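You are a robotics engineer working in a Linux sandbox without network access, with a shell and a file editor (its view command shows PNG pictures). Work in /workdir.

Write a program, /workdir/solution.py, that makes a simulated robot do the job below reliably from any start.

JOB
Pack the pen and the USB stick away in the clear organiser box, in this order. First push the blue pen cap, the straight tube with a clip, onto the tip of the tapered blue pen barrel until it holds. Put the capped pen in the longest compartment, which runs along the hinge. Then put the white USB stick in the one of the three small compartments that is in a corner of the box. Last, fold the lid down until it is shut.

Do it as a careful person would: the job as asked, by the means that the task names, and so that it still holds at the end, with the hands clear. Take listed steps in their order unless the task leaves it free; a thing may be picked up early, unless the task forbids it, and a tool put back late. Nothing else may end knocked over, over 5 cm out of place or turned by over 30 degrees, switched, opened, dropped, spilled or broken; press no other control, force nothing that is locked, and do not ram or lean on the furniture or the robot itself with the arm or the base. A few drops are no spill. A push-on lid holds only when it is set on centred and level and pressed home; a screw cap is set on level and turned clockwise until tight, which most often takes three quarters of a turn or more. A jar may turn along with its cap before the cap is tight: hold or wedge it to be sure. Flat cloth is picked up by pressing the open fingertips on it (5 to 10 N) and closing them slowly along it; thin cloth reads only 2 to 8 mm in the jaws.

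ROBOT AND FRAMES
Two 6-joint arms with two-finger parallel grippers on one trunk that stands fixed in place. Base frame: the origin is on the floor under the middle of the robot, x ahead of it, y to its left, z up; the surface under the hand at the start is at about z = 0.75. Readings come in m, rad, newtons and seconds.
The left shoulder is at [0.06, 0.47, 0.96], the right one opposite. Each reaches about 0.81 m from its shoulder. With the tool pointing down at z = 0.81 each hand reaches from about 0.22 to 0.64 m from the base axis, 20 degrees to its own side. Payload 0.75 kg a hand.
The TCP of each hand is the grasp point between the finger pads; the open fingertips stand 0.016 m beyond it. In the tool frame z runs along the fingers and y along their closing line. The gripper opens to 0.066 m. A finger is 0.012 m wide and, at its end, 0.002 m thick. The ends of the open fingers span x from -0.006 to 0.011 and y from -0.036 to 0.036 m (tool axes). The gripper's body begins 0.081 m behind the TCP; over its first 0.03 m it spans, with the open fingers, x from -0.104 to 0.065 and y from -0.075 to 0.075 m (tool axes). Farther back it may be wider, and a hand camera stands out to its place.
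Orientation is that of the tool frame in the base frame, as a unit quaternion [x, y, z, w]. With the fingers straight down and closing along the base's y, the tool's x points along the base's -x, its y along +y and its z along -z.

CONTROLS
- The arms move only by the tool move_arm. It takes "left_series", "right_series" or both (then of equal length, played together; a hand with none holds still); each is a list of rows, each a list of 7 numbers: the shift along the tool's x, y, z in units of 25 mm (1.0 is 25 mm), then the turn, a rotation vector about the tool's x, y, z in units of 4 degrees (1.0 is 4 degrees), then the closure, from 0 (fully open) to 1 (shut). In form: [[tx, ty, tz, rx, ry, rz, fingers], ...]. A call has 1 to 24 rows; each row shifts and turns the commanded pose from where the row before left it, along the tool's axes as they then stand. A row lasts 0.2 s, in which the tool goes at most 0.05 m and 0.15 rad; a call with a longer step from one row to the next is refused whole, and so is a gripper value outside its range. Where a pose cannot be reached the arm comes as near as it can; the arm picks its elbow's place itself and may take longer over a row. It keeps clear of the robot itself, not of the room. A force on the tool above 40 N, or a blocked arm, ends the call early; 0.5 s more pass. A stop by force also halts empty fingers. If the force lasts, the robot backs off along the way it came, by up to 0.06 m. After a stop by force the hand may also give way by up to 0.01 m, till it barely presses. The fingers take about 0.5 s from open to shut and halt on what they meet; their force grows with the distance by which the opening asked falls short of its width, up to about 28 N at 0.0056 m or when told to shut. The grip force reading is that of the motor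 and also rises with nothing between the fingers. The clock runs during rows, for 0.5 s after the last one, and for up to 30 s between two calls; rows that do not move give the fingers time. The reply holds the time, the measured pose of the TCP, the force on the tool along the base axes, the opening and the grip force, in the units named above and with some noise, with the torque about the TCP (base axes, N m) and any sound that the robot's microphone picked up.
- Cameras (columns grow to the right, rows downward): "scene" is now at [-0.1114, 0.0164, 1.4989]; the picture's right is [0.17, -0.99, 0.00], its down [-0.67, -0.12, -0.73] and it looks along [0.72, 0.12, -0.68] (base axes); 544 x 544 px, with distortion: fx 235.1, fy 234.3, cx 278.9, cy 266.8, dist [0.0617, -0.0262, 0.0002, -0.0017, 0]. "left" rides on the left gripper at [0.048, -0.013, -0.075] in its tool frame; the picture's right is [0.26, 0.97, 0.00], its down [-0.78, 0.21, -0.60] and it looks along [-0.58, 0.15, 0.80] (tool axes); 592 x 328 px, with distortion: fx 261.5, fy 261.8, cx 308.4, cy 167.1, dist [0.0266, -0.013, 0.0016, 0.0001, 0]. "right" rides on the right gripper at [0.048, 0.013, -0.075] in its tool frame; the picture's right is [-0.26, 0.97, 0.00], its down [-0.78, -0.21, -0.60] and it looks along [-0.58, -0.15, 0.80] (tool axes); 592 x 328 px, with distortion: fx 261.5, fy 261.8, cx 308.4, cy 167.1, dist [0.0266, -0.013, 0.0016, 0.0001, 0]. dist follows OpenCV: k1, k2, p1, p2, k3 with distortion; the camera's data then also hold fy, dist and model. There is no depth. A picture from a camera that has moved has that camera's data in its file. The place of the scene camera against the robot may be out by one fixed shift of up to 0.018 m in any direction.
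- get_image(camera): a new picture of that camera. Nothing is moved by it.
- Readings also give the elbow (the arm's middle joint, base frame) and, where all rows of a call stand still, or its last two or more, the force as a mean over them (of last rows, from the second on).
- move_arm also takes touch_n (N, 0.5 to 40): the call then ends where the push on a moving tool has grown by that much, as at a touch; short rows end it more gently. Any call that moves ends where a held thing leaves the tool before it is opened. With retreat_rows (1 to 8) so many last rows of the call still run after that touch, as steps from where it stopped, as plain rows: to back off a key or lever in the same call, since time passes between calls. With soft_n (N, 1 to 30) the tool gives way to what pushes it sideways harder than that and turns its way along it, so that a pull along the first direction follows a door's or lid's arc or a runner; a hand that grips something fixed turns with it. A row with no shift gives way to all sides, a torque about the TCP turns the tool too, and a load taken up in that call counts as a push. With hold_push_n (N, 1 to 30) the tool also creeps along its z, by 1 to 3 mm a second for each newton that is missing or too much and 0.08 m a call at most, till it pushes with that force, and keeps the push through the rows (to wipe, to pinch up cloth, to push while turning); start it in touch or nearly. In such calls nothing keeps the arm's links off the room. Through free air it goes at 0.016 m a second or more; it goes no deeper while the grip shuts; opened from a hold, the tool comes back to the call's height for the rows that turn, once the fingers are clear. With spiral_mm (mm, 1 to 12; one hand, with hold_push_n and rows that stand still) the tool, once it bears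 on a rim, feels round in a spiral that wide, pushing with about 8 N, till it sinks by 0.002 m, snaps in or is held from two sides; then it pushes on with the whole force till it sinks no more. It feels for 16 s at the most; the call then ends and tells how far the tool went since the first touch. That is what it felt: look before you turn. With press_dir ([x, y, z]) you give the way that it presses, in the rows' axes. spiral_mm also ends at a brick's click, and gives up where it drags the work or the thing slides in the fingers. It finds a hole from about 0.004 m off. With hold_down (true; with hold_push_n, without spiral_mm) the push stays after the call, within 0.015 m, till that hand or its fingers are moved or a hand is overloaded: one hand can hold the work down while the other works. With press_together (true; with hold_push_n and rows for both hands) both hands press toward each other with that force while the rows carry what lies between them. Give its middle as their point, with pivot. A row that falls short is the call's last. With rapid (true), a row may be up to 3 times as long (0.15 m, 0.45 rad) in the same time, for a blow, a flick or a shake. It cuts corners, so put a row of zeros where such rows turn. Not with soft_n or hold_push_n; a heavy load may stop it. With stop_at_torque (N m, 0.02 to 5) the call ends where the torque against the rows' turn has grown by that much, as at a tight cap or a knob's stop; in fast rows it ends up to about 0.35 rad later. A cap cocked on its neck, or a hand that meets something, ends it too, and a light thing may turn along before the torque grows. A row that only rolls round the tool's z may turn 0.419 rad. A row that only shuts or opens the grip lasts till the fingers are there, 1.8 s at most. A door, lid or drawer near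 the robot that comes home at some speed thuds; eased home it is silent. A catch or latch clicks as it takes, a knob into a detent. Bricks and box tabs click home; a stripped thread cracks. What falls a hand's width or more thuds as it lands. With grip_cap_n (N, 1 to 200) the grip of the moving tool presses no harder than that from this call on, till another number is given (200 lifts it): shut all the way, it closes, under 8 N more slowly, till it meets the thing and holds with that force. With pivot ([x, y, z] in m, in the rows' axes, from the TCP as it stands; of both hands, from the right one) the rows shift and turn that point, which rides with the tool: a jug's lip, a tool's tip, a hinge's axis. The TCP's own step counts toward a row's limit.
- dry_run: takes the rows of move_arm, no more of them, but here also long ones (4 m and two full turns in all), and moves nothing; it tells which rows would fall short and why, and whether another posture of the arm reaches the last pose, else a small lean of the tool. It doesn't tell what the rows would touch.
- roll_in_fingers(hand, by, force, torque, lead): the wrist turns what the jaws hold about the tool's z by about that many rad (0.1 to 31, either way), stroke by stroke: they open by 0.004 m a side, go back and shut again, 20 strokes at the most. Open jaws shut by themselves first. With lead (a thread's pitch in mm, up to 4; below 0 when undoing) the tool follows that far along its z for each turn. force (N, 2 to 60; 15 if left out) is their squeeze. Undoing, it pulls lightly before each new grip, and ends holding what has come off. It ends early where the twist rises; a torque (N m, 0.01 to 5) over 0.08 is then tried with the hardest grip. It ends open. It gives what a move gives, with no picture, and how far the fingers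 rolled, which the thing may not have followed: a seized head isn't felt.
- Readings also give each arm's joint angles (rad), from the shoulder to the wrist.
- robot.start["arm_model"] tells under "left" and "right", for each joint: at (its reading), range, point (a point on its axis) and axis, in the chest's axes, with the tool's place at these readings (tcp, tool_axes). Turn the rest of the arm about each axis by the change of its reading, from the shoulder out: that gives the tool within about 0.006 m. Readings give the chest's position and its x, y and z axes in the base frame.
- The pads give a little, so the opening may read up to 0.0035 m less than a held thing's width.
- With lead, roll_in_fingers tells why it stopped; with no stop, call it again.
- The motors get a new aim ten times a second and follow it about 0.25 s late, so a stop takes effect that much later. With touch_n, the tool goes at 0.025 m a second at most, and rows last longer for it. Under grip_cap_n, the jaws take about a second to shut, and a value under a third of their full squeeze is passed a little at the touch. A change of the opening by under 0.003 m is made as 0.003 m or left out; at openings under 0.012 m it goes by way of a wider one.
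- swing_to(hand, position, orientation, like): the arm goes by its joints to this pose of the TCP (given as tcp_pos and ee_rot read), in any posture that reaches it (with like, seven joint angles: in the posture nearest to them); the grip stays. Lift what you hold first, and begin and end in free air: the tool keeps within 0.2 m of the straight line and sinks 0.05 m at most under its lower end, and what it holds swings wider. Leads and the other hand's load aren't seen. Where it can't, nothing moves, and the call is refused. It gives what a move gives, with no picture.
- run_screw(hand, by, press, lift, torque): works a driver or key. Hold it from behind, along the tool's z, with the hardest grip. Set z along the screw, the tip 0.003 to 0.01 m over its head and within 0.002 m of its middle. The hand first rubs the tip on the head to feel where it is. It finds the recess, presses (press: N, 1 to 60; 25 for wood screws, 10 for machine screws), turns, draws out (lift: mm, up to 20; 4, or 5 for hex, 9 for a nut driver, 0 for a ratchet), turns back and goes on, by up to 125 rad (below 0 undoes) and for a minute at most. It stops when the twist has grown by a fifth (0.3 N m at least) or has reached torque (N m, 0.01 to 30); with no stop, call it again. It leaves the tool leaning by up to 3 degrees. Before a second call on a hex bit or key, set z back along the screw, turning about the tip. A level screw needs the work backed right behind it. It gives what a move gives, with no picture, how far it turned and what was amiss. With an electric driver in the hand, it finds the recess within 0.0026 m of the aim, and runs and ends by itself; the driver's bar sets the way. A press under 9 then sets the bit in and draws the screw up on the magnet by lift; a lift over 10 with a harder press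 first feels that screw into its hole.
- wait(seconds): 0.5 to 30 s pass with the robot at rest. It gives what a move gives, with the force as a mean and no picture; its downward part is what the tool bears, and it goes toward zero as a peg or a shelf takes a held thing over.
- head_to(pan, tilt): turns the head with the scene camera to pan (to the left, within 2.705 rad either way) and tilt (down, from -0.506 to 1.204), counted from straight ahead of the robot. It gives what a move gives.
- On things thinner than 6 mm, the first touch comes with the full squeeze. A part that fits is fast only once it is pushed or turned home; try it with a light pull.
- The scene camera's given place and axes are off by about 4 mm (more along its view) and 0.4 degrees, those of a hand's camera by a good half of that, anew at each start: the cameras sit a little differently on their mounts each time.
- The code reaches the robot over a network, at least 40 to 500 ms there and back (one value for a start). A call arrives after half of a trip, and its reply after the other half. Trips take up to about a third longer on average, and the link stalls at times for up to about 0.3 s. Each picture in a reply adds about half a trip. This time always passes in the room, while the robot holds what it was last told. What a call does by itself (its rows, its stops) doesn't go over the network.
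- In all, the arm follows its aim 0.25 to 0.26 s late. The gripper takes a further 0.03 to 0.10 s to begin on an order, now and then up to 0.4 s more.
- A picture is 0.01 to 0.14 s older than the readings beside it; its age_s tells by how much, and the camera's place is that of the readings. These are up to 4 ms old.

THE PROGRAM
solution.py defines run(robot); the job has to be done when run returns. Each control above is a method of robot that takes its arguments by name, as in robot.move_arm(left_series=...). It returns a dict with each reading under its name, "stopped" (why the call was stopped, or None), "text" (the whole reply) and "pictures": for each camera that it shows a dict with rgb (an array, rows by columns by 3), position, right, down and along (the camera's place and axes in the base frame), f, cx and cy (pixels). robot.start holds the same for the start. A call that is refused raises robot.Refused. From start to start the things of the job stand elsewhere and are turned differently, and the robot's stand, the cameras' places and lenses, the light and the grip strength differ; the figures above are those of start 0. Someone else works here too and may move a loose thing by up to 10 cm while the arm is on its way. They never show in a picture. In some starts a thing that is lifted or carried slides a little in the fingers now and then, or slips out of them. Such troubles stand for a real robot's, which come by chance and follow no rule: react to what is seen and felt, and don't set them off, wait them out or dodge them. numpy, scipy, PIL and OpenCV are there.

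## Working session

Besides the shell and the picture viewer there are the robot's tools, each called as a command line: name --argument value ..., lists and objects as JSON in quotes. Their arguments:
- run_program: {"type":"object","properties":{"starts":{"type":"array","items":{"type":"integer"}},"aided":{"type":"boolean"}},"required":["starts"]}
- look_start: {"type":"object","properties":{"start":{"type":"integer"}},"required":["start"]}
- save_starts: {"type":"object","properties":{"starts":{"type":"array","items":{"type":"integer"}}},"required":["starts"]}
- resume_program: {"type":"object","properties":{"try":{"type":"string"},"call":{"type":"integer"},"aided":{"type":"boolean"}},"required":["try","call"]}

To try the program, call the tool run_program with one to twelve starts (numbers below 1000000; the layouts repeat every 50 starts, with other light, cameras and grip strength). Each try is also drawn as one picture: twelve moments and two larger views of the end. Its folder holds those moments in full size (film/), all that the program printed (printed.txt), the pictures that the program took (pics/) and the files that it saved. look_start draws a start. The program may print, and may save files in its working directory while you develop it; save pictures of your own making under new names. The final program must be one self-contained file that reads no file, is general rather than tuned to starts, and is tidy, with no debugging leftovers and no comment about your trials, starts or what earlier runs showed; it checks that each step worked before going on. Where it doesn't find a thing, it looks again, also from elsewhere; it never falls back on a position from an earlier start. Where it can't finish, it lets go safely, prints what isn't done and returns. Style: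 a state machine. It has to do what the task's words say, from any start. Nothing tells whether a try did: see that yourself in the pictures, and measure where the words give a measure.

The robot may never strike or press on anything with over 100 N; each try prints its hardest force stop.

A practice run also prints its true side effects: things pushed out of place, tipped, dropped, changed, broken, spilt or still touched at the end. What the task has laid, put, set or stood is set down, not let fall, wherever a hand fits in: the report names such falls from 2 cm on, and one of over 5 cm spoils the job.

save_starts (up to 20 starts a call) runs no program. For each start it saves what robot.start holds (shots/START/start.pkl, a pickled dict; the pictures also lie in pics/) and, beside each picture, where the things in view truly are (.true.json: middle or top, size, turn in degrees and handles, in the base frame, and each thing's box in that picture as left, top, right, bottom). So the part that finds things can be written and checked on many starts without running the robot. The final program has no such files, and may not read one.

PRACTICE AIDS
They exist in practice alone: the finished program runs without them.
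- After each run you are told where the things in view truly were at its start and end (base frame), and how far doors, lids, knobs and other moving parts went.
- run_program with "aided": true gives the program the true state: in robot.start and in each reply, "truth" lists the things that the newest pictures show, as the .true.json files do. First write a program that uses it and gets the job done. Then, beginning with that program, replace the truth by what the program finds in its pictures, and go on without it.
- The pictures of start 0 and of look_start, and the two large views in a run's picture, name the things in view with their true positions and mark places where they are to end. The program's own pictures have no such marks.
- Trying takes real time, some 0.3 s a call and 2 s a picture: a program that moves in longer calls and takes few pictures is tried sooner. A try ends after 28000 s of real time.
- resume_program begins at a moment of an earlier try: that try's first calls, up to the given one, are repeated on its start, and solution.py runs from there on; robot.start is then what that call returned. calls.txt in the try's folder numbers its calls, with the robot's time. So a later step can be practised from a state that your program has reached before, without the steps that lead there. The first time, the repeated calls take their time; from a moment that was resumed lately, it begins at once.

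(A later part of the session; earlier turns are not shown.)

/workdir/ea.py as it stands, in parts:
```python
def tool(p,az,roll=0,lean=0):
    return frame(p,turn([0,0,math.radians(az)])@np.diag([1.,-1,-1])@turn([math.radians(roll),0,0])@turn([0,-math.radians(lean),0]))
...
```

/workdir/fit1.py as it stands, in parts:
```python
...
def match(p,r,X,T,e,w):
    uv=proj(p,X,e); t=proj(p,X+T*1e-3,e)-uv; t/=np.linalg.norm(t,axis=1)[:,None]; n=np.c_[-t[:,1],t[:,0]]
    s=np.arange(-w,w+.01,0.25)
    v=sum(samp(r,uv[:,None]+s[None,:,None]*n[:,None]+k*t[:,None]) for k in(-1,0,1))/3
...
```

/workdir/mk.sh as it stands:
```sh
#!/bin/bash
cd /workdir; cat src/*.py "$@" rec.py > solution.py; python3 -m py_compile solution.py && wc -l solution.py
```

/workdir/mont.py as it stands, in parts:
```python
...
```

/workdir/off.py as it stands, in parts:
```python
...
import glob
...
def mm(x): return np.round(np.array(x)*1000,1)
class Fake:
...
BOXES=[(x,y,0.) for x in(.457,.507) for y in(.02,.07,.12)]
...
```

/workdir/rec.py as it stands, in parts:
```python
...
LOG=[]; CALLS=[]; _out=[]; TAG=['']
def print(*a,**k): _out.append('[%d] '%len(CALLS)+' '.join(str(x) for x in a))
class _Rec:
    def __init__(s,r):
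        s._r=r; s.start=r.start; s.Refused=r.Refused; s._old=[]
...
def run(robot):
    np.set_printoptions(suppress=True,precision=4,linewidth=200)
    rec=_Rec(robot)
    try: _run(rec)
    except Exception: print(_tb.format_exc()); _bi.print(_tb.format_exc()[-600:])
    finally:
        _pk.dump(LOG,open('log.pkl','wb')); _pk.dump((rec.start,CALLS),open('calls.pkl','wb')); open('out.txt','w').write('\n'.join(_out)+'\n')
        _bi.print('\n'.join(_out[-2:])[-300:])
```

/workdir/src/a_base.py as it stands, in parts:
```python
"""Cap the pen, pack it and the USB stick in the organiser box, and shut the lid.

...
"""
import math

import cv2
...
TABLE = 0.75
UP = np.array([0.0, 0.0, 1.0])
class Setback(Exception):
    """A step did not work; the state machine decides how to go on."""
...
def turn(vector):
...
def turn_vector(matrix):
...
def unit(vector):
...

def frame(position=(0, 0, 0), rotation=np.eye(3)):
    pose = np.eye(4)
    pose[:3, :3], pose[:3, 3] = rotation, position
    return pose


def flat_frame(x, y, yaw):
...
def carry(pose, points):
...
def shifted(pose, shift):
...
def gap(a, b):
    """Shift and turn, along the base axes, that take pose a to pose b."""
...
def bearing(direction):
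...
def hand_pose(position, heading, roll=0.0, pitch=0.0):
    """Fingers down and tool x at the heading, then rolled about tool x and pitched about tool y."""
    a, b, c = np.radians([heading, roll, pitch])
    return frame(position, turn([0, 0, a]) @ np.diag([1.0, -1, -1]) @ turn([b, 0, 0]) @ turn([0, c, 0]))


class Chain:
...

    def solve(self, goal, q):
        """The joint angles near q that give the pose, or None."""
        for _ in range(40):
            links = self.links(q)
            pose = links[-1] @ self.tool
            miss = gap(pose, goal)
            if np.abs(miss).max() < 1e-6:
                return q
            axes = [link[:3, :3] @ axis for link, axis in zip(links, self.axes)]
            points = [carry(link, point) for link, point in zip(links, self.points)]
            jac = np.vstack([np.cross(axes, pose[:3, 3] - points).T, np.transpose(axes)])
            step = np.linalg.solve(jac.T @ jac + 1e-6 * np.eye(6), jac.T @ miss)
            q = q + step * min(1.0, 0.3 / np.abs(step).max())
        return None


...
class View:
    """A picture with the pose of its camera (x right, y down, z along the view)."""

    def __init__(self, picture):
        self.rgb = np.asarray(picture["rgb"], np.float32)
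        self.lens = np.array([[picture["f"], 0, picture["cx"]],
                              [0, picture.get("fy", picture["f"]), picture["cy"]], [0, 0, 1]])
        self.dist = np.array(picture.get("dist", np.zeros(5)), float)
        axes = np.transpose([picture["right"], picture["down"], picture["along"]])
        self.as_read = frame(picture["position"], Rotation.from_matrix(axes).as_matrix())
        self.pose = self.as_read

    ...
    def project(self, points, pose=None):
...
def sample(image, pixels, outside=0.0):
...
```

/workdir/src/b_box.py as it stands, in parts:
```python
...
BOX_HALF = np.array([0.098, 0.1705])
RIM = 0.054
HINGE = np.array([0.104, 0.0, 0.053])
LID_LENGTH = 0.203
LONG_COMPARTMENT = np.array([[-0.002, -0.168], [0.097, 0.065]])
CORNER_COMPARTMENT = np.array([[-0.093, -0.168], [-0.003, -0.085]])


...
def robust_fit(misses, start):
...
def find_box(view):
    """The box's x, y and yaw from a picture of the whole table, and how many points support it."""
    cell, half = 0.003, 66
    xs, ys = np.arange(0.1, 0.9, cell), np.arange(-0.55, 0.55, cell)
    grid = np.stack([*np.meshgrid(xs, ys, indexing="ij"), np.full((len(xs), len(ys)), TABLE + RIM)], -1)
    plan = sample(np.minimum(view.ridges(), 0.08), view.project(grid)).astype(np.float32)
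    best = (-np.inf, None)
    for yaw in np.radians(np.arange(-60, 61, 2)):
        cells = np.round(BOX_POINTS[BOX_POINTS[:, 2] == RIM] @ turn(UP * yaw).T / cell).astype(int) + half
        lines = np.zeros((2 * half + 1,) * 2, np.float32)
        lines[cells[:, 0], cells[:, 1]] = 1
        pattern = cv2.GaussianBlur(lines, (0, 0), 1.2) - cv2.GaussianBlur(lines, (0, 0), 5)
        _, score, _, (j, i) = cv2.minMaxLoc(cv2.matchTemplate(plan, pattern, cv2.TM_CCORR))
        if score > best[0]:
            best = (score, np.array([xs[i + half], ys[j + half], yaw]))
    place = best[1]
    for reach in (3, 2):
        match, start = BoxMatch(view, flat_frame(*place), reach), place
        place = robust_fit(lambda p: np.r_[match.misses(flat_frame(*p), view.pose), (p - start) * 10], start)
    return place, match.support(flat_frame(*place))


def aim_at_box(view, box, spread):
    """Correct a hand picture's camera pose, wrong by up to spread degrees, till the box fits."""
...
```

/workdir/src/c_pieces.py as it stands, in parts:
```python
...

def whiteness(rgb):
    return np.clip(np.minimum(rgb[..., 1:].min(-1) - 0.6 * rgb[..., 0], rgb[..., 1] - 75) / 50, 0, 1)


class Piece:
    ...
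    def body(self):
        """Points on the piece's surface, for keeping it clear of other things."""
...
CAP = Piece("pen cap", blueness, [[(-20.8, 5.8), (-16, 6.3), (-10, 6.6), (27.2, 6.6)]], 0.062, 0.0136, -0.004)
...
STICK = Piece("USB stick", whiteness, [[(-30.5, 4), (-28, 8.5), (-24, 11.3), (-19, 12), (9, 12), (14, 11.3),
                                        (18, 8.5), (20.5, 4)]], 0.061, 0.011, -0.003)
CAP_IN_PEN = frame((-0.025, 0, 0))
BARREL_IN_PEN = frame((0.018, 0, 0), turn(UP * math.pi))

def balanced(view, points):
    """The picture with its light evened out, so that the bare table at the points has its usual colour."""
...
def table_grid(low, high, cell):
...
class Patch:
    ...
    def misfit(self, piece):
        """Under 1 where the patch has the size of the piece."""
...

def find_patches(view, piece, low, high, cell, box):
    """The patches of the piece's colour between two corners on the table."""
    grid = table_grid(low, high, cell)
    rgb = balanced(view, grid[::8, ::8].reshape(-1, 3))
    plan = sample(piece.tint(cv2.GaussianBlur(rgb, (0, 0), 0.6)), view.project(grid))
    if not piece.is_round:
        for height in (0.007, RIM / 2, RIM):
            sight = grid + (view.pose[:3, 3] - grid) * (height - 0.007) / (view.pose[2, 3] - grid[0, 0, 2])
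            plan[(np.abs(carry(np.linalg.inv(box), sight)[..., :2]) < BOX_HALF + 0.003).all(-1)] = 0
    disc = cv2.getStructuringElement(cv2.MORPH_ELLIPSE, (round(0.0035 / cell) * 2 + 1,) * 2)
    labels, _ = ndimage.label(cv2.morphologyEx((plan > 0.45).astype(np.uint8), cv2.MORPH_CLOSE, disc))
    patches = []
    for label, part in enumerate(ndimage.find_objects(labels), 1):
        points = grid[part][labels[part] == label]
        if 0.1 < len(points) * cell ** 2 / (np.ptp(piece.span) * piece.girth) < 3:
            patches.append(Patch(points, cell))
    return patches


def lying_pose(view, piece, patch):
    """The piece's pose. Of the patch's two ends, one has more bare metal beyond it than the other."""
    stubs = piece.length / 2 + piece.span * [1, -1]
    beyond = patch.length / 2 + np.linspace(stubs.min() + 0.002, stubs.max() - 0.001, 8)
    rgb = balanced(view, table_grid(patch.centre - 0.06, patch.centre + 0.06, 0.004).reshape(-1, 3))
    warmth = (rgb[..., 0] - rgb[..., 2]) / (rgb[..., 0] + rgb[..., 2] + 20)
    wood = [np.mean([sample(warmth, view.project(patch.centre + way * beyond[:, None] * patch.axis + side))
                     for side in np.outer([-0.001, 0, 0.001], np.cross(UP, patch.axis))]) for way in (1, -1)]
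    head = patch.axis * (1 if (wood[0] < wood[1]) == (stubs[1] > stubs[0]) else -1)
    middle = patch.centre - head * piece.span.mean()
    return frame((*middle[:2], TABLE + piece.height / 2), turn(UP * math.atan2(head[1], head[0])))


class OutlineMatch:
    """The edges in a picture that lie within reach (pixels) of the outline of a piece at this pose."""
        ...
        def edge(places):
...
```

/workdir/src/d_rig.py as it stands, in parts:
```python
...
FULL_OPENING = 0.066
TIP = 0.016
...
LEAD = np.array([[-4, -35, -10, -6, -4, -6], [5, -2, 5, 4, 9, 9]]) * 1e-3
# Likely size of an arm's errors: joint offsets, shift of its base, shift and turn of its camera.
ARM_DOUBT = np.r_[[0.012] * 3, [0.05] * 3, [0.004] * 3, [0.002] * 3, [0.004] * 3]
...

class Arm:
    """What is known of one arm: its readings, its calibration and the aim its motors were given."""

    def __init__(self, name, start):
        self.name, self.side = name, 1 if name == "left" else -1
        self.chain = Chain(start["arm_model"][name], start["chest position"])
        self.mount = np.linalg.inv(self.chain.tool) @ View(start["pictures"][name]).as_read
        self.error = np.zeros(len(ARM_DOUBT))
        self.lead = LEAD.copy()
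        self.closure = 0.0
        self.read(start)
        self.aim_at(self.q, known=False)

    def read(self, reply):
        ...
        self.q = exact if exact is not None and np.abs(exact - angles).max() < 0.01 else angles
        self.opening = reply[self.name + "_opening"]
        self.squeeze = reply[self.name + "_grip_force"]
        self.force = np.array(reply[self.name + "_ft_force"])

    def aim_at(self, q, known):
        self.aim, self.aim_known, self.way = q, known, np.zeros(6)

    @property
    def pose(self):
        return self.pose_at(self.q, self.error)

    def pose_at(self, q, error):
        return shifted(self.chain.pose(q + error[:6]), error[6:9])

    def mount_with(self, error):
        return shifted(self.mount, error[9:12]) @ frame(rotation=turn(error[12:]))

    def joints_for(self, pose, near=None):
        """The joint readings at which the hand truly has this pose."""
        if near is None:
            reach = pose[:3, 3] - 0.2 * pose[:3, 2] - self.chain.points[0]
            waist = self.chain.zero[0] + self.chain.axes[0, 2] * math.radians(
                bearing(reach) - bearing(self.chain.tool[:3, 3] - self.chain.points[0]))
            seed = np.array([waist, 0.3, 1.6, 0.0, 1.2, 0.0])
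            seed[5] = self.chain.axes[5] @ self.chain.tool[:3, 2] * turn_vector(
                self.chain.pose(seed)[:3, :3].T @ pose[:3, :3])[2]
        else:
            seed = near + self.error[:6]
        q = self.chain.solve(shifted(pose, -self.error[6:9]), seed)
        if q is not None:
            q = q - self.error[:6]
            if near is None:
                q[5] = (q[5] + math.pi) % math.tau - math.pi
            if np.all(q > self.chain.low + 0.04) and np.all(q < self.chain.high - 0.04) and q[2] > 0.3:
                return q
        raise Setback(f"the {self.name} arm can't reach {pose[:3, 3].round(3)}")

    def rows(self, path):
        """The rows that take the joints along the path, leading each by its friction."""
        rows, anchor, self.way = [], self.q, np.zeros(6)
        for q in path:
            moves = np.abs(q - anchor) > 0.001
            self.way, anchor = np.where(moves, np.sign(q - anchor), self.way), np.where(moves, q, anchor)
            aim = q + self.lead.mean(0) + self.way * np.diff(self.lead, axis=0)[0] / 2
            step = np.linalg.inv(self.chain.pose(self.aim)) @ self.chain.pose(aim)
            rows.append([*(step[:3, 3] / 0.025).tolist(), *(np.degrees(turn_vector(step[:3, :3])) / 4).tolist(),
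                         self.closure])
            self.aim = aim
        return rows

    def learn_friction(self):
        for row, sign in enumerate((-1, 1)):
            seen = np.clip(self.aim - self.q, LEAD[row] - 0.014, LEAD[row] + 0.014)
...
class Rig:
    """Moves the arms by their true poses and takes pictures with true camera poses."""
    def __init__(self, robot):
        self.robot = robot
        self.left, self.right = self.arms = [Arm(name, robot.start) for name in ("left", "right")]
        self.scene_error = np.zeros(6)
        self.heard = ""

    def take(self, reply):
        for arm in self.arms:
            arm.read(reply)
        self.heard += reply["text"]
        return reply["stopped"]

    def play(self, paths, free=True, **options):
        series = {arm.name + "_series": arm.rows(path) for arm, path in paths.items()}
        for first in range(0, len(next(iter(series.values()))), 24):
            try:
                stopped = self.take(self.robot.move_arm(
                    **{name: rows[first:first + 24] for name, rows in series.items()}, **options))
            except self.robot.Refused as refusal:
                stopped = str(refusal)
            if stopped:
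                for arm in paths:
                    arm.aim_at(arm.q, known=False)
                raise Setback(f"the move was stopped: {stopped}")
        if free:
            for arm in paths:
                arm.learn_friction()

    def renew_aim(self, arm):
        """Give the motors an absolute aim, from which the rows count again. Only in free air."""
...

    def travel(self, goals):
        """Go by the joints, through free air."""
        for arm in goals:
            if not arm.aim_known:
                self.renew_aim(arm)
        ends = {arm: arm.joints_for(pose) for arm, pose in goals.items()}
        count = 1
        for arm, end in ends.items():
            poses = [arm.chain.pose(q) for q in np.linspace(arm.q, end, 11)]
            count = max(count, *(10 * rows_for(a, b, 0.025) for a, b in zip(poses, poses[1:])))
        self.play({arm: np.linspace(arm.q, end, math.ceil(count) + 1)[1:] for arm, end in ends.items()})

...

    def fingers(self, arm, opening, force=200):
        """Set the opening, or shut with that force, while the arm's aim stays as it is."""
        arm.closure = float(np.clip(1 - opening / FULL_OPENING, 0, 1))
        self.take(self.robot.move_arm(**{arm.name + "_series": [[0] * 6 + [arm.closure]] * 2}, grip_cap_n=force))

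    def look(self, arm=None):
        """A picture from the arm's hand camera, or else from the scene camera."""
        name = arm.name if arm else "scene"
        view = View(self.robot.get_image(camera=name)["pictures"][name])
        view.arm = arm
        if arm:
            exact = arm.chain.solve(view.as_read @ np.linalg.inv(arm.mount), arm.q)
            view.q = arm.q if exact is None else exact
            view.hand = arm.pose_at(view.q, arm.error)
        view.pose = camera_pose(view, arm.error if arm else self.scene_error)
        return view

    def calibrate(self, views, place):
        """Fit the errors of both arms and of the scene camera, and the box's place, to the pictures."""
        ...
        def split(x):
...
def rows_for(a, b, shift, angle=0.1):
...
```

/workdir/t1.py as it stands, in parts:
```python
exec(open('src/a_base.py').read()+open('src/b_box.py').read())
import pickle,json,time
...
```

```bash
cd /workdir && python3 - <<'E'
s=open('src/c_pieces.py').read()
s=s.replace('''def whiteness(rgb):
    return np.clip(np.minimum(rgb[..., 1:].min(-1) - 0.6 * rgb[..., 0], rgb[..., 1] - 75) / 50, 0, 1)
''','''def coolness(rgb):
    """A laxer test for blue, for pieces that are only a few pixels wide."""
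    return np.clip(0.45 + 3 * (rgb[..., 2] - rgb[..., 0]) / (rgb[..., 2] + rgb[..., 0] + 10), 0, 1)


def whiteness(rgb):
    return np.clip(np.minimum(rgb[..., 1:].min(-1) - 0.6 * rgb[..., 0], rgb[..., 1] - 80) / 50, 0, 1)
''')
s=s.replace('''    plan = sample(piece.tint(cv2.GaussianBlur(rgb, (0, 0), 0.6)), view.project(grid))
    if not piece.is_round:
''','''    tint = coolness if piece.is_round and cell > 0.001 else piece.tint
    plan = sample(tint(cv2.GaussianBlur(rgb, (0, 0), 0.6)), view.project(grid))
    if tint is not blueness:
''').replace("BOX_HALF + 0.003","BOX_HALF + 0.006").replace("if 0.1 < len(points)","if 0.3 < len(points)")
open('src/c_pieces.py','w').write(s)
E
python3 t7.py | head -31 | cut -c1-200
```

```text
0 ['??pen[ 0.18 -0.21] 48x15', '??pen[ 0.18 -0.15] 41x13', 'cap 50x13', 'bar 54x11', 'USB 53x22', '??USB[ 0.5  -0.13] 190x2', '??USB[0.63 0.22] 89x34']
1 ['cap 51x13', 'bar 53x11', 'USB 52x22', '??USB[0.65 0.08] 365x7']
2 ['??pen[ 0.18 -0.37] 30x11', '??pen[ 0.19 -0.33] 46x12', '??pen[ 0.18 -0.29] 21x10', '??pen[ 0.19 -0.26] 58x12', '??pen[ 0.19 -0.19] 80x17', '??pen[ 0.18 -0.15] 44x10', '??pen[ 0.17 -0.1 ] 27x9', 'c
3 ['??pen[ 0.19 -0.36] 47x12', '??pen[ 0.19 -0.15] 87x16', 'cap 50x13', 'bar 54x12', '??pen[0.64 0.05] 36x11', '??pen[0.64 0.21] 49x8', 'USB 51x23', '??USB[0.63 0.23] 56x17']
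4 ['cap 50x13', 'bar 51x11', '??pen[0.62 0.26] 91x14', '??USB[0.27 0.21] 61x7', 'USB 51x22']
5 ['??pen[ 0.18 -0.29] 22x9', '??pen[ 0.18 -0.26] 25x13', 'cap 51x13', 'bar 55x12', '??pen[ 0.62 -0.04] 32x8', '??pen[0.62 0.06] 25x9', 'USB 51x21']
6 ['cap 48x13', 'bar 51x11', 'USB 63x20']
7 ['??pen[ 0.19 -0.01] 48x9', '??pen[0.18 0.03] 28x7', '??pen[ 0.21 -0.47] 49x15', 'cap 54x15', 'bar 57x12', '??pen[0.64 0.14] 57x21', 'USB 51x23', '??USB[ 0.52 -0.17] 195x3']
8 ['??pen[ 0.2  -0.38] 42x9', '??pen[ 0.19 -0.2 ] 31x7', '??pen[ 0.19 -0.17] 18x11', '??pen[ 0.2  -0.23] 22x9', 'cap 48x12', 'bar 50x11', 'USB 51x22']
9 ['??pen[ 0.18 -0.08] 63x14', '??pen[ 0.19 -0.36] 33x6', 'cap 50x13', 'bar 54x12', '??pen[ 0.62 -0.06] 51x10', '??pen[0.61 0.06] 46x5', '??pen[0.63 0.14] 40x10', 'USB 52x22']
10 ['??pen[ 0.18 -0.4 ] 38x5', '??pen[ 0.19 -0.29] 88x21', '??pen[ 0.19 -0.22] 57x13', '??pen[ 0.19 -0.38] 35x10', '??pen[ 0.2  -0.44] 39x6', 'cap 50x12', 'bar 54x11', '??USB[0.27 0.21] 66x12', 'USB 5
11 ['??pen[ 0.19 -0.32] 77x17', '??pen[ 0.18 -0.25] 66x10', '??pen[ 0.19 -0.21] 82x15', '??pen[ 0.19 -0.17] 55x16', '??pen[ 0.18 -0.12] 29x11', '??pen[ 0.18 -0.09] 28x10', '??pen[ 0.2  -0.38] 32x8', '
12 ['??pen[0.19 0.03] 24x11', '??pen[ 0.2  -0.38] 26x9', 'cap 50x13', 'bar 54x12', '??pen[0.64 0.16] 30x13', 'USB 51x23']
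13 ['cap 53x13', 'bar 55x11', '??pen[0.63 0.03] 48x13', '??pen[0.63 0.15] 51x14', '??pen[ 0.63 -0.09] 42x12', 'USB 52x22']
14 ['cap 56x13', 'bar 56x12', '??pen[0.64 0.16] 80x17', 'USB 50x22', '??USB[0.64 0.17] 96x24']
15 ['cap 47x12', 'bar 50x12', 'USB 52x23']
16 ['??pen[ 0.18 -0.3 ] 47x7', '??pen[ 0.2  -0.12] 61x13', 'cap 47x12', 'bar 48x12', 'USB 50x23']
17 ['cap 50x13', 'bar 51x11', '??USB[0.26 0.2 ] 61x9', 'USB 52x22', '??USB[ 0.62 -0.05] 52x20']
18 ['cap 48x11', 'bar 48x10', '??USB[0.24 0.35] 49x14', '??USB[0.27 0.21] 60x9', 'USB 48x22']
19 ['cap 47x11', 'bar 51x11', '??pen[ 0.62 -0.11] 46x14', '??pen[0.62 0.14] 44x11', '??USB[0.26 0.1 ] 47x9', 'USB 52x22']
20 ['??pen[ 0.18 -0.21] 63x16', '??pen[ 0.18 -0.15] 24x8', 'cap 50x13', 'bar 53x12', '??pen[0.63 0.11] 30x7', 'USB 51x23']
21 ['??pen[ 0.18 -0.44] 93x13', '??pen[ 0.19 -0.05] 33x6', 'cap 50x13', 'bar 53x12', '??pen[ 0.61 -0.05] 35x6', '??pen[0.63 0.08] 47x15', '??pen[0.61 0.19] 33x11', '??pen[0.63 0.24] 40x8', '??USB[0.26
22 ['??pen[ 0.18 -0.42] 50x8', '??pen[ 0.18 -0.38] 58x14', 'cap 50x12', 'bar 53x11', '??pen[0.63 0.12] 31x10', '??USB[0.27 0.16] 60x7', 'USB 50x21']
23 ['??pen[ 0.2  -0.12] 72x12', '??pen[ 0.2  -0.33] 43x10', 'cap 47x14', 'bar 51x12', '??pen[0.62 0.2 ] 43x8', '??pen[0.62 0.08] 40x9', '??pen[ 0.62 -0.04] 47x12', '??USB[0.25 0.34] 36x10', 'USB 53x22
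24 ['??pen[ 0.19 -0.34] 66x17', '??pen[ 0.19 -0.28] 35x11', '??pen[ 0.19 -0.2 ] 98x14', '??pen[ 0.18 -0.09] 32x8', '??pen[ 0.19 -0.39] 27x7', '??pen[ 0.19 -0.14] 29x7', 'cap 50x13', 'bar 53x11', '??pe
25 ['??pen[ 0.19 -0.31] 23x10', 'cap 50x15', 'bar 54x13', '??pen[0.61 0.08] 36x12', '??pen[0.61 0.2 ] 45x10', '??pen[ 0.61 -0.04] 42x12', 'USB 50x22']
26 ['??pen[ 0.18 -0.11] 28x9', '??pen[ 0.19 -0.08] 53x11', 'cap 47x14', 'bar 51x11', '??pen[0.63 0.15] 33x12', 'USB 50x22', '??USB[0.26 0.11] 44x8', '??USB[0.63 0.19] 74x27']
27 ['??pen[ 0.2  -0.21] 58x14', '??pen[ 0.18 -0.18] 35x8', '??pen[ 0.19 -0.15] 31x9', '??pen[ 0.21 -0.18] 25x11', '??pen[ 0.21 -0.14] 24x8', 'cap 50x12', 'bar 53x12', 'USB 51x23', '??USB[0.64 0.21] 11
28 ['??pen[ 0.18 -0.36] 31x11', '??pen[0.19 0.2 ] 41x10', '??pen[ 0.21 -0.34] 36x11', 'cap 51x14', 'bar 53x12', 'USB 56x23', '??USB[0.56 0.27] 172x3', '??USB[ 0.57 -0.11] 161x3']
29 ['??pen[ 0.19 -0.24] 97x17', '??pen[ 0.18 -0.17] 25x9', '??pen[ 0.18 -0.12] 53x15', '??pen[ 0.19 -0.01] 38x10', '??pen[ 0.19 -0.37] 23x9', '??pen[ 0.19 -0.31] 34x15', 'cap 50x14', 'bar 54x12', '??p
0.14871954917907715
```

```bash
cd /workdir && python3 - <<'E'
s=open('src/a_base.py').read()
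s=s.replace("import math\n","import enum\nimport itertools\nimport math\n")
s=s.replace('''def frame(position''','''def spin(axis, degrees):
    return turn(np.eye(3)["xyz".index(axis)] * math.radians(degrees))


def frame(position''',1)
s=s.replace('''    a, b, c = np.radians([heading, roll, pitch])
    return frame(position, turn([0, 0, a]) @ np.diag([1.0, -1, -1]) @ turn([b, 0, 0]) @ turn([0, c, 0]))
''','''    return frame(position, spin("z", heading) @ spin("x", 180 + roll) @ spin("y", pitch))


def backed(hand, distance):
    return hand @ frame((0, 0, -distance))


def between(a, b, part):
    change = part * gap(a, b)
    return frame(a[:3, 3] + change[:3], turn(change[3:]) @ a[:3, :3])
''')
s=s.replace('''    def solve(self, goal, q):
        """The joint angles near q that give the pose, or None."""
        for _ in range(40):
            links = self.links(q)
            pose = links[-1] @ self.tool
            miss = gap(pose, goal)
            if np.abs(miss).max() < 1e-6:
                return q
            axes = [link[:3, :3] @ axis for link, axis in zip(links, self.axes)]
            points = [carry(link, point) for link, point in zip(links, self.points)]
            jac = np.vstack([np.cross(axes, pose[:3, 3] - points).T, np.transpose(axes)])
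''','''    def jacobian(self, q, point):
        links = self.links(q)
        axes = [link[:3, :3] @ axis for link, axis in zip(links, self.axes)]
        points = [carry(link, on_axis) for link, on_axis in zip(links, self.points)]
        return np.vstack([np.cross(axes, point - points).T, np.transpose(axes)])

    def solve(self, goal, q):
        """The joint angles near q that give the pose, or None."""
        for _ in range(40):
            pose = self.pose(q)
            miss = gap(pose, goal)
            if np.abs(miss).max() < 1e-6:
                return q
            jac = self.jacobian(q, pose[:3, 3])
''')
open('src/a_base.py','w').write(s)

s=open('src/b_box.py').read()
s=s.replace('''LID_LENGTH = 0.203
LONG_COMPARTMENT = np.array([[-0.002, -0.168], [0.097, 0.065]])
CORNER_COMPARTMENT = np.array([[-0.093, -0.168], [-0.003, -0.085]])
''','''FLOOR = 0.002
LID_LENGTH = 0.2
LID_DEPTH = 0.013
LONG_COMPARTMENT = np.array([[-0.001, -0.1675], [0.095, 0.0635]])
CORNER_COMPARTMENT = np.array([[-0.089, -0.167], [-0.003, -0.085]])


def lid_frame(box, angle):
    """Origin on the hinge, x out of the lid's outer face, z toward its free edge."""
    return box @ frame(HINGE, spin("y", angle - 90))
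''')
s=s.replace('''    place = best[1]
    for reach in (3, 2):
''','''    return refit_box(view, best[1])


def refit_box(view, place):
    for reach in (3, 2):
''')
s+='''

def lid_angle(view, box):
    """The angle, in degrees, at which the lid's outline lies best on the picture's bright lines."""
    outline = [[0.003, y, z] for y in (-0.168, 0.168) for z in np.arange(0.05, 0.19, 0.008)]
    outline += [[0.003, y, LID_LENGTH - 0.003] for y in np.arange(-0.15, 0.151, 0.008)]
    ridges = cv2.GaussianBlur(np.minimum(view.ridges(), 0.12), (0, 0), 1.0)
    angles = np.arange(0, 140)
    scores = np.array([sample(ridges, view.project(carry(lid_frame(box, angle), outline))).mean() for angle in angles])
    return float(angles[scores.argmax()]), scores


def block(pose, low, high):
    return np.linalg.inv(pose @ frame(np.add(low, high) / 2)), np.subtract(high, low) / 2


class Room:
    """The box, its lid and the robot's stand, as blocks to keep clear of."""

    WALLS = [(-0.098, -0.17, -0.092, 0.17), (0.096, -0.17, 0.101, 0.17), (-0.098, -0.1715, 0.1, -0.167),
             (-0.098, 0.167, 0.1, 0.1715), (-0.0035, -0.17, -0.001, 0.066), (-0.095, 0.0645, 0.1, 0.0667),
             (-0.095, -0.085, -0.002, -0.0825), (-0.095, -0.005, -0.002, -0.0027)]

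    def __init__(self, place, lid):
        self.place, self.box, self.lid = place, flat_frame(*place), lid
        hinged = lid_frame(self.box, lid)
        stand = block(np.eye(4), (-0.4, -0.7, 0.0), (0.165, 0.7, 0.83))
        panel = block(hinged, (-0.002, -0.171, 0.0), (LID_DEPTH, 0.171, LID_LENGTH))
        latch = block(hinged, (-0.02, -0.035, LID_LENGTH - 0.005), (LID_DEPTH, 0.035, LID_LENGTH + 0.015))
        walls = [block(self.box, (x0, y0, 0), (x1, y1, RIM + 0.001)) for x0, y0, x1, y1 in self.WALLS]
        self.inverses, self.halves = map(np.array, zip(stand, panel, latch, *walls))
        self.hulls = [stand, panel, block(self.box, (*-BOX_HALF, 0), (*BOX_HALF, RIM))]

    def clearance(self, points):
        local = points @ self.inverses[:, :3, :3].swapaxes(1, 2) + self.inverses[:, None, :3, 3]
        beyond = np.abs(local) - self.halves[:, None]
        return (np.linalg.norm(np.maximum(beyond, 0), axis=-1) + np.minimum(beyond.max(-1), 0)).min()

    def hides(self, eye, points):
        """Which of the points lie in or behind the box, the lid or the stand."""
        hidden = np.zeros(points.shape[:-1], bool)
        for inverse, half in self.hulls:
            start = carry(inverse, eye)
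            ray = carry(inverse, points) - start + 1e-9
            a, b = (-half - 0.006 - start) / ray, (half + 0.006 - start) / ray
            hidden |= np.maximum(np.minimum(a, b).max(-1), 0) < np.minimum(np.maximum(a, b).min(-1), 1)
        return hidden
'''
open('src/b_box.py','w').write(s)

s=open('src/c_pieces.py').read()
a=s.index("def find_patches"); b=s.index("    patches = []")
s=s[:a]+'''def find_patches(view, piece, low, high, room):
    """The patches of the piece's colour between two corners on the table."""
    cell = 0.0006 if view.arm else 0.0015
    grid = table_grid(low, high, cell)
    rgb = balanced(view, grid[::8, ::8].reshape(-1, 3))
    tint = coolness if piece.is_round and not view.arm else piece.tint
    mask = sample(tint(cv2.GaussianBlur(rgb, (0, 0), 0.6)), view.project(grid)) > 0.45
    if tint is not blueness:
        mask[mask] = ~room.hides(view.pose[:3, 3], grid[mask])
    operation, radius = (cv2.MORPH_CLOSE, 0.0035) if piece.is_round else (cv2.MORPH_OPEN, 0.0075)
    disc = cv2.getStructuringElement(cv2.MORPH_ELLIPSE, (round(radius / cell) * 2 + 1,) * 2)
    labels, _ = ndimage.label(cv2.morphologyEx(mask.astype(np.uint8), operation, disc))
'''+s[b:]
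s=s.replace("BARREL_IN_PEN = frame((0.018, 0, 0), turn(UP * math.pi))",'BARREL_IN_PEN = frame((0.018, 0, 0), spin("z", 180))')
s=s.replace("turn(UP * math.atan2(head[1], head[0])))",'spin("z", bearing(head)))')
open('src/c_pieces.py','w').write(s)
s=open('src/a_base.py').read()
s=s.replace("    def __init__(self, picture):\n","    def __init__(self, picture, arm=None):\n        self.arm = arm\n")
open('src/a_base.py','w').write(s)
E
cat > t7.py <<'E'
from off import *
import json,time
for n in range(30):
    s=pickle.load(open(f'shots/{n}/start.pkl','rb')); v=View(s['pictures']['scene'])
    T={t['name']:t for t in json.load(open(f'shots/{n}/pics/000_scene.true.json'))['things']}
    place,sup=find_box(v); ang,sc=lid_angle(v,flat_frame(*place)); room=Room(place,ang); off=np.r_[place[:2]-T['organiser box']['centre'][:2],0]
    out=[]; t0=time.time()
    for P,names in((CAP,('pen cap','pen barrel')),(STICK,('wide USB stick',))):
        for p in find_patches(v,P,(.17,-.55),(.7,.55),room):
            d={k:np.linalg.norm((p.centre-off-T[k]['centre'])[:2]) for k in names}; k=min(d,key=d.get)
            out.append(f"{k.split()[1][:3] if d[k]<.025 else '??'+P.name[:3]+str(p.centre[:2].round(2))} {p.length*1e3:.0f}x{p.girth*1e3:.0f}")
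    print(n,ang,T['organiser lid']['now'],mm([sc.max(),sc[:10].max(),sc[12:70].max()]),' '.join(out)[:170])
print(time.time()-t0)
E
python3 t7.py
```

```text
0 89.0 86.0 [55.4 49.7 50.2] cap 50x13 bar 54x12 ??pen[0.55 0.55] 65x8 ??pen[0.69 0.4 ] 41x18 ??pen[0.69 0.35] 41x8 ??pen[ 0.69 -0.19] 31x15 USB 52x22
1 44.0 86.0 [58.6 42.8 58.6] cap 50x14 bar 53x11 USB 52x22 ??USB[0.59 0.54] 155x12
2 0.0 86.0 [57.3 57.3 19. ] ??pen[ 0.21 -0.21] 26x8 cap 47x12 bar 51x12 USB 51x22
3 0.0 86.0 [71.1 71.1 49. ] ??pen[ 0.21 -0.27] 35x8 ??pen[ 0.21 -0.21] 30x8 cap 50x13 bar 53x12 ??pen[0.66 0.23] 40x9 ??pen[0.68 0.03] 56x12 ??pen[0.69 0.11] 34x17 ??pen[0.69 0.25] 26x14 USB 51x23
4 46.0 86.0 [64.3 45.1 64.3] cap 50x12 bar 51x10 USB 50x21
5 88.0 86.0 [60.7 50.1 57. ] cap 51x13 bar 54x11 USB 50x20 ??USB[0.57 0.54] 164x17
6 88.0 86.0 [62.5 36.9 57.2] cap 48x13 bar 51x11 ??pen[ 0.69 -0.17] 18x10 USB 54x21
7 45.0 86.0 [61.1 49.4 61.1] ??pen[ 0.21 -0.05] 40x6 cap 54x15 bar 57x12 USB 50x24 ??USB[0.69 0.1 ] 85x23 ??USB[0.69 0.2 ] 57x24
8 87.0 86.0 [69.6 52.8 62.4] cap 48x12 bar 50x11 USB 49x22
9 0.0 86.0 [60.1 60.1 53.2] cap 50x13 bar 53x12 ??pen[0.53 0.54] 26x10 ??pen[0.56 0.54] 30x12 ??pen[0.6  0.54] 26x9 ??pen[0.67 0.14] 67x18 ??pen[ 0.67 -0.13] 55x11 ??pen[0.68 0.32] 48x10 ??pen[ 0.69
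10 47.0 86.0 [76.7 62.3 76.7] cap 50x12 bar 54x11 ??pen[ 0.68 -0.01] 47x13 ??pen[ 0.68 -0.19] 39x10 ??pen[ 0.69 -0.54] 34x11 USB 53x22 ??USB[ 0.68 -0.05] 38x27
11 88.0 86.0 [67.  50.7 55.6] ??pen[ 0.21 -0.33] 29x8 ??pen[ 0.21 -0.23] 33x7 ??pen[ 0.21 -0.17] 37x7 cap 50x13 bar 54x11 USB 50x21
12 87.0 86.0 [57.5 56.9 52.5] cap 50x13 bar 54x12 USB 50x23
13 45.0 86.0 [54.7 49.2 54.7] cap 53x13 bar 56x12 ??pen[0.55 0.53] 30x8 ??pen[0.58 0.52] 36x13 USB 51x22 ??USB[0.69 0.22] 49x22
14 0.0 86.0 [67.6 67.6 52.5] cap 54x14 bar 56x11 USB 49x22
15 87.0 86.0 [52.  46.4 48.5] cap 47x12 bar 50x11 USB 50x23
16 87.0 86.0 [48.8 43.2 34.4] cap 47x12 bar 48x12 ??pen[ 0.68 -0.14] 32x10 USB 50x23 ??USB[0.62 0.55] 150x10
17 0.0 86.0 [63.2 63.2 58.8] cap 50x13 bar 51x10 USB 51x22 ??USB[0.67 0.06] 29x16 ??USB[0.67 0.04] 29x18
18 46.0 86.0 [63.1 42.7 63.1] cap 47x10 bar 47x10 USB 46x20
19 87.0 86.0 [52.1 46.1 47.8] cap 47x11 bar 51x11 USB 52x21
20 85.0 86.0 [64.6 62.7 56.6] cap 50x13 bar 53x11 ??pen[0.68 0.3 ] 54x8 USB 51x23 ??USB[0.57 0.54] 162x19
21 0.0 86.0 [54.2 54.2 35.7] cap 48x13 bar 53x12 ??pen[0.64 0.08] 23x9 ??pen[0.66 0.25] 68x9 ??pen[ 0.67 -0.36] 74x11 ??pen[ 0.67 -0.14] 55x18 ??pen[0.69 0.07] 37x10 USB 50x22 ??USB[0.56 0.54] 164x20
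22 0.0 86.0 [64.7 64.7 58.6] cap 50x11 bar 53x11 ??pen[ 0.66 -0.39] 56x10 ??pen[ 0.66 -0.2 ] 49x14 ??pen[ 0.69 -0.43] 32x10 USB 48x21 ??USB[0.57 0.55] 155x10
23 46.0 86.0 [58.6 52.6 58.6] ??pen[ 0.21 -0.24] 54x4 cap 47x14 bar 51x11 USB 51x22 ??USB[0.56 0.54] 160x17 ??USB[0.67 0.13] 35x19
24 0.0 86.0 [63.9 63.9 57.1] cap 50x13 bar 52x11 ??pen[ 0.67 -0.11] 72x13 ??pen[0.67 0.1 ] 59x13 ??pen[ 0.66 -0.31] 20x10 ??pen[0.69 0.21] 26x9 ??pen[0.69 0.33] 27x13 USB 52x22 ??USB[0.56 0.54] 158x1
25 87.0 86.0 [69.7 58.  40.4] cap 50x14 bar 54x12 ??pen[0.53 0.55] 45x6 ??pen[ 0.68 -0.13] 40x6 ??pen[ 0.69 -0.32] 32x7 USB 49x22
26 86.0 86.0 [68.4 59.6 53.6] ??pen[ 0.21 -0.23] 58x4 ??pen[ 0.21 -0.16] 49x4 cap 47x14 bar 50x12 ??pen[0.55 0.51] 76x24 ??pen[0.62 0.51] 27x15 ??pen[0.68 0.32] 40x10 USB 49x22
27 90.0 86.0 [59.7 48.  56.1] cap 50x12 bar 54x12 USB 51x23 ??USB[0.57 0.55] 39x9 ??USB[0.64 0.54] 42x10
28 0.0 86.0 [66.4 66.4 44. ] ??pen[ 0.21 -0.34] 24x10 ??pen[ 0.21 -0.28] 65x11 ??pen[0.21 0.09] 35x8 cap 51x14 bar 53x12 ??pen[ 0.69 -0.36] 25x8 USB 54x23 ??USB[0.57 0.55] 48x9
29 88.0 86.0 [66.2 64.3 36. ] cap 50x14 bar 54x11 USB 51x21
0.10521483421325684
```

```bash
cd /workdir && python3 - <<'E'
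s=open('src/b_box.py').read()
a=s.index("def lid_angle"); b=s.index("def block(")
s=s[:a]+'''def lid_scores(views, box, angles):
    """How well the lid's outline, at each of the angles, lies on the pictures' bright lines."""
    outline = [[0.004, y, z] for y in (-0.168, 0.168) for z in np.arange(0.05, 0.19, 0.008)]
    outline += [[0.004, y, LID_LENGTH - 0.003] for y in np.arange(-0.15, 0.151, 0.008)]
    points = np.array([carry(lid_frame(box, angle), outline) for angle in angles])
    return np.mean([sample(cv2.GaussianBlur(np.minimum(view.ridges(), 0.12), (0, 0), 1.5), view.project(points)).mean(1)
                    for view in views], 0)


'''+s[b:]
open('src/b_box.py','w').write(s)

s=open('src/d_rig.py').read()
s=s.replace('''# Likely size of an arm's''','''STIFFNESS = np.array([200, 300, 300, 100, 100, 50])  # N m per rad
# Likely size of an arm's''')
s=s.replace('''

class Arm:''','''

def hand_body():
    """Points on the gripper's rail, camera, bracket and wrist."""
    parts = [((-0.025, -0.075, -0.111), (0.025, 0.075, -0.081)), ((0.025, -0.035, -0.111), (0.065, 0.035, -0.07)),
             ((-0.122, -0.022, -0.15), (-0.025, 0.022, -0.085)), ((-0.045, -0.045, -0.23), (0.06, 0.045, -0.111))]
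    return np.vstack([list(itertools.product(*(np.linspace(a, b, 2 + int((b - a) / 0.03)) for a, b in zip(*part))))
                      for part in parts])


BODY = hand_body()
FINGER = np.array([[x * min(0.006 + 0.38 * up, 0.027), y * min(0.002 + 0.48 * up, 0.03), TIP - up]
                   for up in np.r_[np.arange(0, 0.066, 0.003), 0.075, 0.09]
                   for x, y in ((-1, 0), (1, 0), (-1, 1), (0, 1), (1, 1))])


def hand_points(opening, piece=None, grip=None):
    """Points on the hand, and on what it holds, in the tool frame."""
    finger = FINGER + [0, opening / 2, 0]
    return np.vstack([finger, finger * [1, -1, 1], BODY, *([carry(grip, piece.body())] if piece else [])])


class Arm:''',1)
s=s.replace('''        self.closure = 0.0
        self.read(start)''','''        self.closure, self.load = 0.0, np.zeros(6)
        self.held = self.grip = None
        self.read(start)''')
s=s.replace('''    def pose_at(self''','''    @property
    def points(self):
        return hand_points(self.opening, self.held, self.grip)

    def still_holds(self):
        if self.held and not -0.005 < self.opening - self.held.width < 0.005:
            self.held = None
        return self.held is not None

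    def pose_at(self''')
a=s.index("    def joints_for"); b=s.index("    def rows(self")
s=s[:a]+'''    def joints_for(self, pose, near=None):
        """The joint readings at which the hand truly has this pose, or None."""
        reach = pose[:3, 3] - self.error[6:9] - 0.2 * pose[:3, 2] - self.chain.points[1]
        if np.linalg.norm(reach) > 0.601:
            return None
        if near is None:
            waist = self.chain.zero[0] + self.chain.axes[0, 2] * math.radians(
                bearing(reach) - bearing(self.chain.tool[:3, 3] - self.chain.points[0]))
            seed = np.array([waist, 0.3, 1.6, 0.0, 1.2, 0.0])
            seed[5] = self.chain.axes[5] @ self.chain.tool[:3, 2] * turn_vector(
                self.chain.pose(seed)[:3, :3].T @ pose[:3, :3])[2]
        else:
            seed = near + self.error[:6]
        q = self.chain.solve(shifted(pose, -self.error[6:9]), seed)
        if q is None:
            return None
        if near is None and q[4] < 0:
            q = q * [1, 1, 1, 1, -1, 1] + [0, 0, 0, math.pi, 0, math.pi]
        q = q - self.error[:6]
        if near is None:
            q = (q + math.pi) % math.tau - math.pi
        in_range = np.all(q > self.chain.low + 0.05) and np.all(q < self.chain.high - 0.05)
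        return q if in_range and q[2] > 0.3 and q[4] > 0.2 else None

    def path_through(self, poses, near=None):
        """The joint readings for each of the poses in turn, or None."""
        path = []
        for pose in poses:
            near = self.joints_for(pose, near)
            if near is None:
                return None
            path.append(near)
        return path

'''+s[b:]
s=s.replace("aim = q + self.lead.mean(0) +","aim = q + self.load + self.lead.mean(0) +")
s=s.replace('''        self.heard = ""
''','''        self.sounds = []
''').replace('''        self.heard += reply["text"]
''','''        self.sounds += [line for line in reply["text"].splitlines() if line.startswith("heard")]
''')
s=s.replace('''    def play(self''','''    def heard(self, sound):
        return any(sound in line for line in self.sounds)

    def play(self''')
a=s.index("    def travel(self"); b=s.index("    def fingers(")
s=s[:a]+'''    def travel(self, routes):
        """Go through free air along routes of joint readings."""
        for arm in routes:
            if not arm.aim_known:
                self.renew_aim(arm)
        marks = {}
        for arm, route in routes.items():
            poses = [arm.chain.pose(q) for q in route]
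            marks[arm] = np.cumsum([0] + [rows_for(a, b, 0.025) + 1e-6 for a, b in zip(poses, poses[1:])])
        parts = np.linspace(0, 1, math.ceil(max(mark[-1] for mark in marks.values())) + 1)[1:]
        self.play({arm: np.transpose([np.interp(parts * marks[arm][-1], marks[arm], joint) for joint in route.T])
                   for arm, route in routes.items()})

    def line(self, goals, step=0.02, within=None, free=True):
        """Go straight; with within, go on correcting till the hands are that near their goals."""
        count = math.ceil(max(1, *(rows_for(arm.pose, pose, step) for arm, pose in goals.items())))
        parts = np.linspace(0, 1, count + 1)[1:]
        paths = {arm: arm.path_through([between(arm.pose, pose, part) for part in parts], arm.q)
                 for arm, pose in goals.items()}
        if None in paths.values():
            raise Setback("a straight move is out of reach")
        self.play(paths, free)
        for _ in range((5 if free else 2) if within else 0):
            off = [arm for arm, pose in goals.items() if rows_for(arm.pose, pose, within, 12 * within) > 1]
            if not off:
                break
            self.play({arm: paths[arm][-1:] for arm in off}, free)

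    def press(self, goals, point, forces):
        """Hold the hands at their goals and have each push with its force at the point."""
        paths = {arm: arm.path_through([pose] * 2, arm.q) for arm, pose in goals.items()}
        if None in paths.values():
            raise Setback("the place to press is out of reach")
        try:
            for arm in goals:
                arm.load = arm.chain.jacobian(arm.q, point)[:3].T @ forces[arm] / STIFFNESS
            self.play(paths, free=False)
        finally:
            for arm in goals:
                arm.load = np.zeros(6)

'''+s[b:]
s=s.replace('''        view = View(self.robot.get_image(camera=name)["pictures"][name])
        view.arm = arm
''','''        view = View(self.robot.get_image(camera=name)["pictures"][name], arm)
''')
s=s.replace('''    def fingers(self, arm, opening, force=200):
        """Set the opening, or shut with that force, while the arm's aim stays as it is."""''','''    def fingers(self, arm, opening):
        """Set the opening while the arm's aim stays as it is."""''').replace(", grip_cap_n=force))","))")
open('src/d_rig.py','w').write(s)
E
cat > src/e_plan.py <<'E'

# ---------------------------------------------------------------- choosing poses and routes

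PLAY = 0.014  # how much wider than a piece the fingers are opened to take it
LET_GO = 0.007  # and to let go of it in a compartment


def parked(arm):
    """Joint readings that keep the hand high at its own side; the wrist's roll stays as it is."""
    return np.r_[arm.joints_for(hand_pose((0.27, 0.3 * arm.side, 1.05), 180))[:5], arm.q[5]]


def route(room, arm, end):
    """Joint readings from where the arm is to the end, bent toward the parked pose as far as needed."""
    parts = np.linspace(0, 1, 41)[:, None]
    straight = arm.q + parts * (end - arm.q)
    bend = np.minimum(1, 1.3 * np.sin(math.pi * parts)) * (parked(arm) - straight) * [1, 1, 1, 1, 1, 0]
    points, best = arm.points, None
    for share in (0, 0.1, 0.2, 0.35, 0.6, 1):
        path = straight + share * bend
        clouds = [carry(arm.pose_at(q, arm.error), points) for q in path]
        rooms = np.array([(room.clearance(cloud), cloud[:, 2].min() - TABLE - 0.012) for cloud in clouds])
        margin = (rooms.min(0) - np.minimum(np.minimum(rooms[0], rooms[-1]) - 0.002, 0.018)).min()
        if best is None or margin > best[0]:
            best = (margin, path)
        if margin >= 0:
            break
    return best[1]


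def first_feasible(room, arm, options, points, least):
    """Of (cost, poses) options, the cheapest whose poses are in reach and have that much clearance."""
    for cost, poses in sorted(options, key=lambda option: option[0]):
        if all(room.clearance(carry(pose, points)) >= least for pose in poses) and arm.path_through(poses):
            return poses
    return None


def aimed(arm, hand, target, direction, distance):
    """The hand, shifted till its camera has the target at that direction and distance."""
    return shifted(hand, target - carry(hand @ arm.mount, unit(direction) * distance))


def plan_look(room, arm, target, distance=0.2):
    """A pose from which the hand's camera looks down on the target between the open fingers."""
    options, now = [], bearing(arm.pose[:3, 0])
    for heading, roll, pitch, far in itertools.product(range(0, 360, 20), range(-39, 40, 13), (-7, 8, 23, 38, 53), (0, 0.05)):
        hand = aimed(arm, hand_pose((0, 0, 0), heading, roll, pitch), target, (0, -0.235, 1), distance + far)
        eye = carry(hand, arm.mount[:3, 3])
        slant = math.degrees(math.acos(unit(eye - target)[2]))
        if slant < 32:
            hidden = room.hides(eye, target + np.array([[0.03, 0, 0], [-0.03, 0, 0], [0, 0.03, 0], [0, -0.03, 0]])).sum()
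            options.append((slant + 10 * hidden + 200 * far + abs((heading - now + 180) % 360 - 180) / 30, [hand]))
    poses = first_feasible(room, arm, options, hand_points(FULL_OPENING), 0.015)
    return None if poses is None else poses[0]


def plan_take(room, arm, piece, lying, turns):
    """The hand's poses above a lying piece and on it, with tool x at one of the turns from its head."""
    options, spot = [], carry(lying, (piece.grip_at, 0, 0))
    points = hand_points(piece.width + PLAY)
    for turned, roll, pitch in itertools.product(turns, (0, -7, 7), range(-30, 31, 10)):
        hand = hand_pose(spot, bearing(lying[:3, 0]) + turned, roll, pitch)
        hand = backed(hand, (TABLE + 0.0003 - carry(hand, points)[:, 2].min()) / -hand[2, 2])
        above = hand @ frame((max(0.0, piece.length / 2 - 0.022), 0, -0.065))
        tight = max(0.0, 0.012 - room.clearance(carry(hand, points)))
        if room.clearance(carry(above, hand_points(FULL_OPENING))) > 0.004:
            options.append((2 * abs(roll) + abs(pitch) + 0.3 * pitch + 3000 * tight, [above, backed(hand, 0.025), hand]))
    return first_feasible(room, arm, options, points, 0.0)


def lowered(hand, points, height):
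    return shifted(hand, UP * (height - carry(hand, points)[:, 2].min()))


def plan_stow(room, arm, piece, grip, compartment):
    """The cost, and the hand's poses from above the rim down to where it lets go in the compartment."""
    points, options = hand_points(piece.width + LET_GO, piece, grip), []
    low, high = compartment
    if piece.is_round:
        turns = itertools.product((90, -90), (0, -6, 6), range(-30, 31, 5))
        places = itertools.product(np.arange(low[0] + 0.04, high[0] - 0.015, 0.004),
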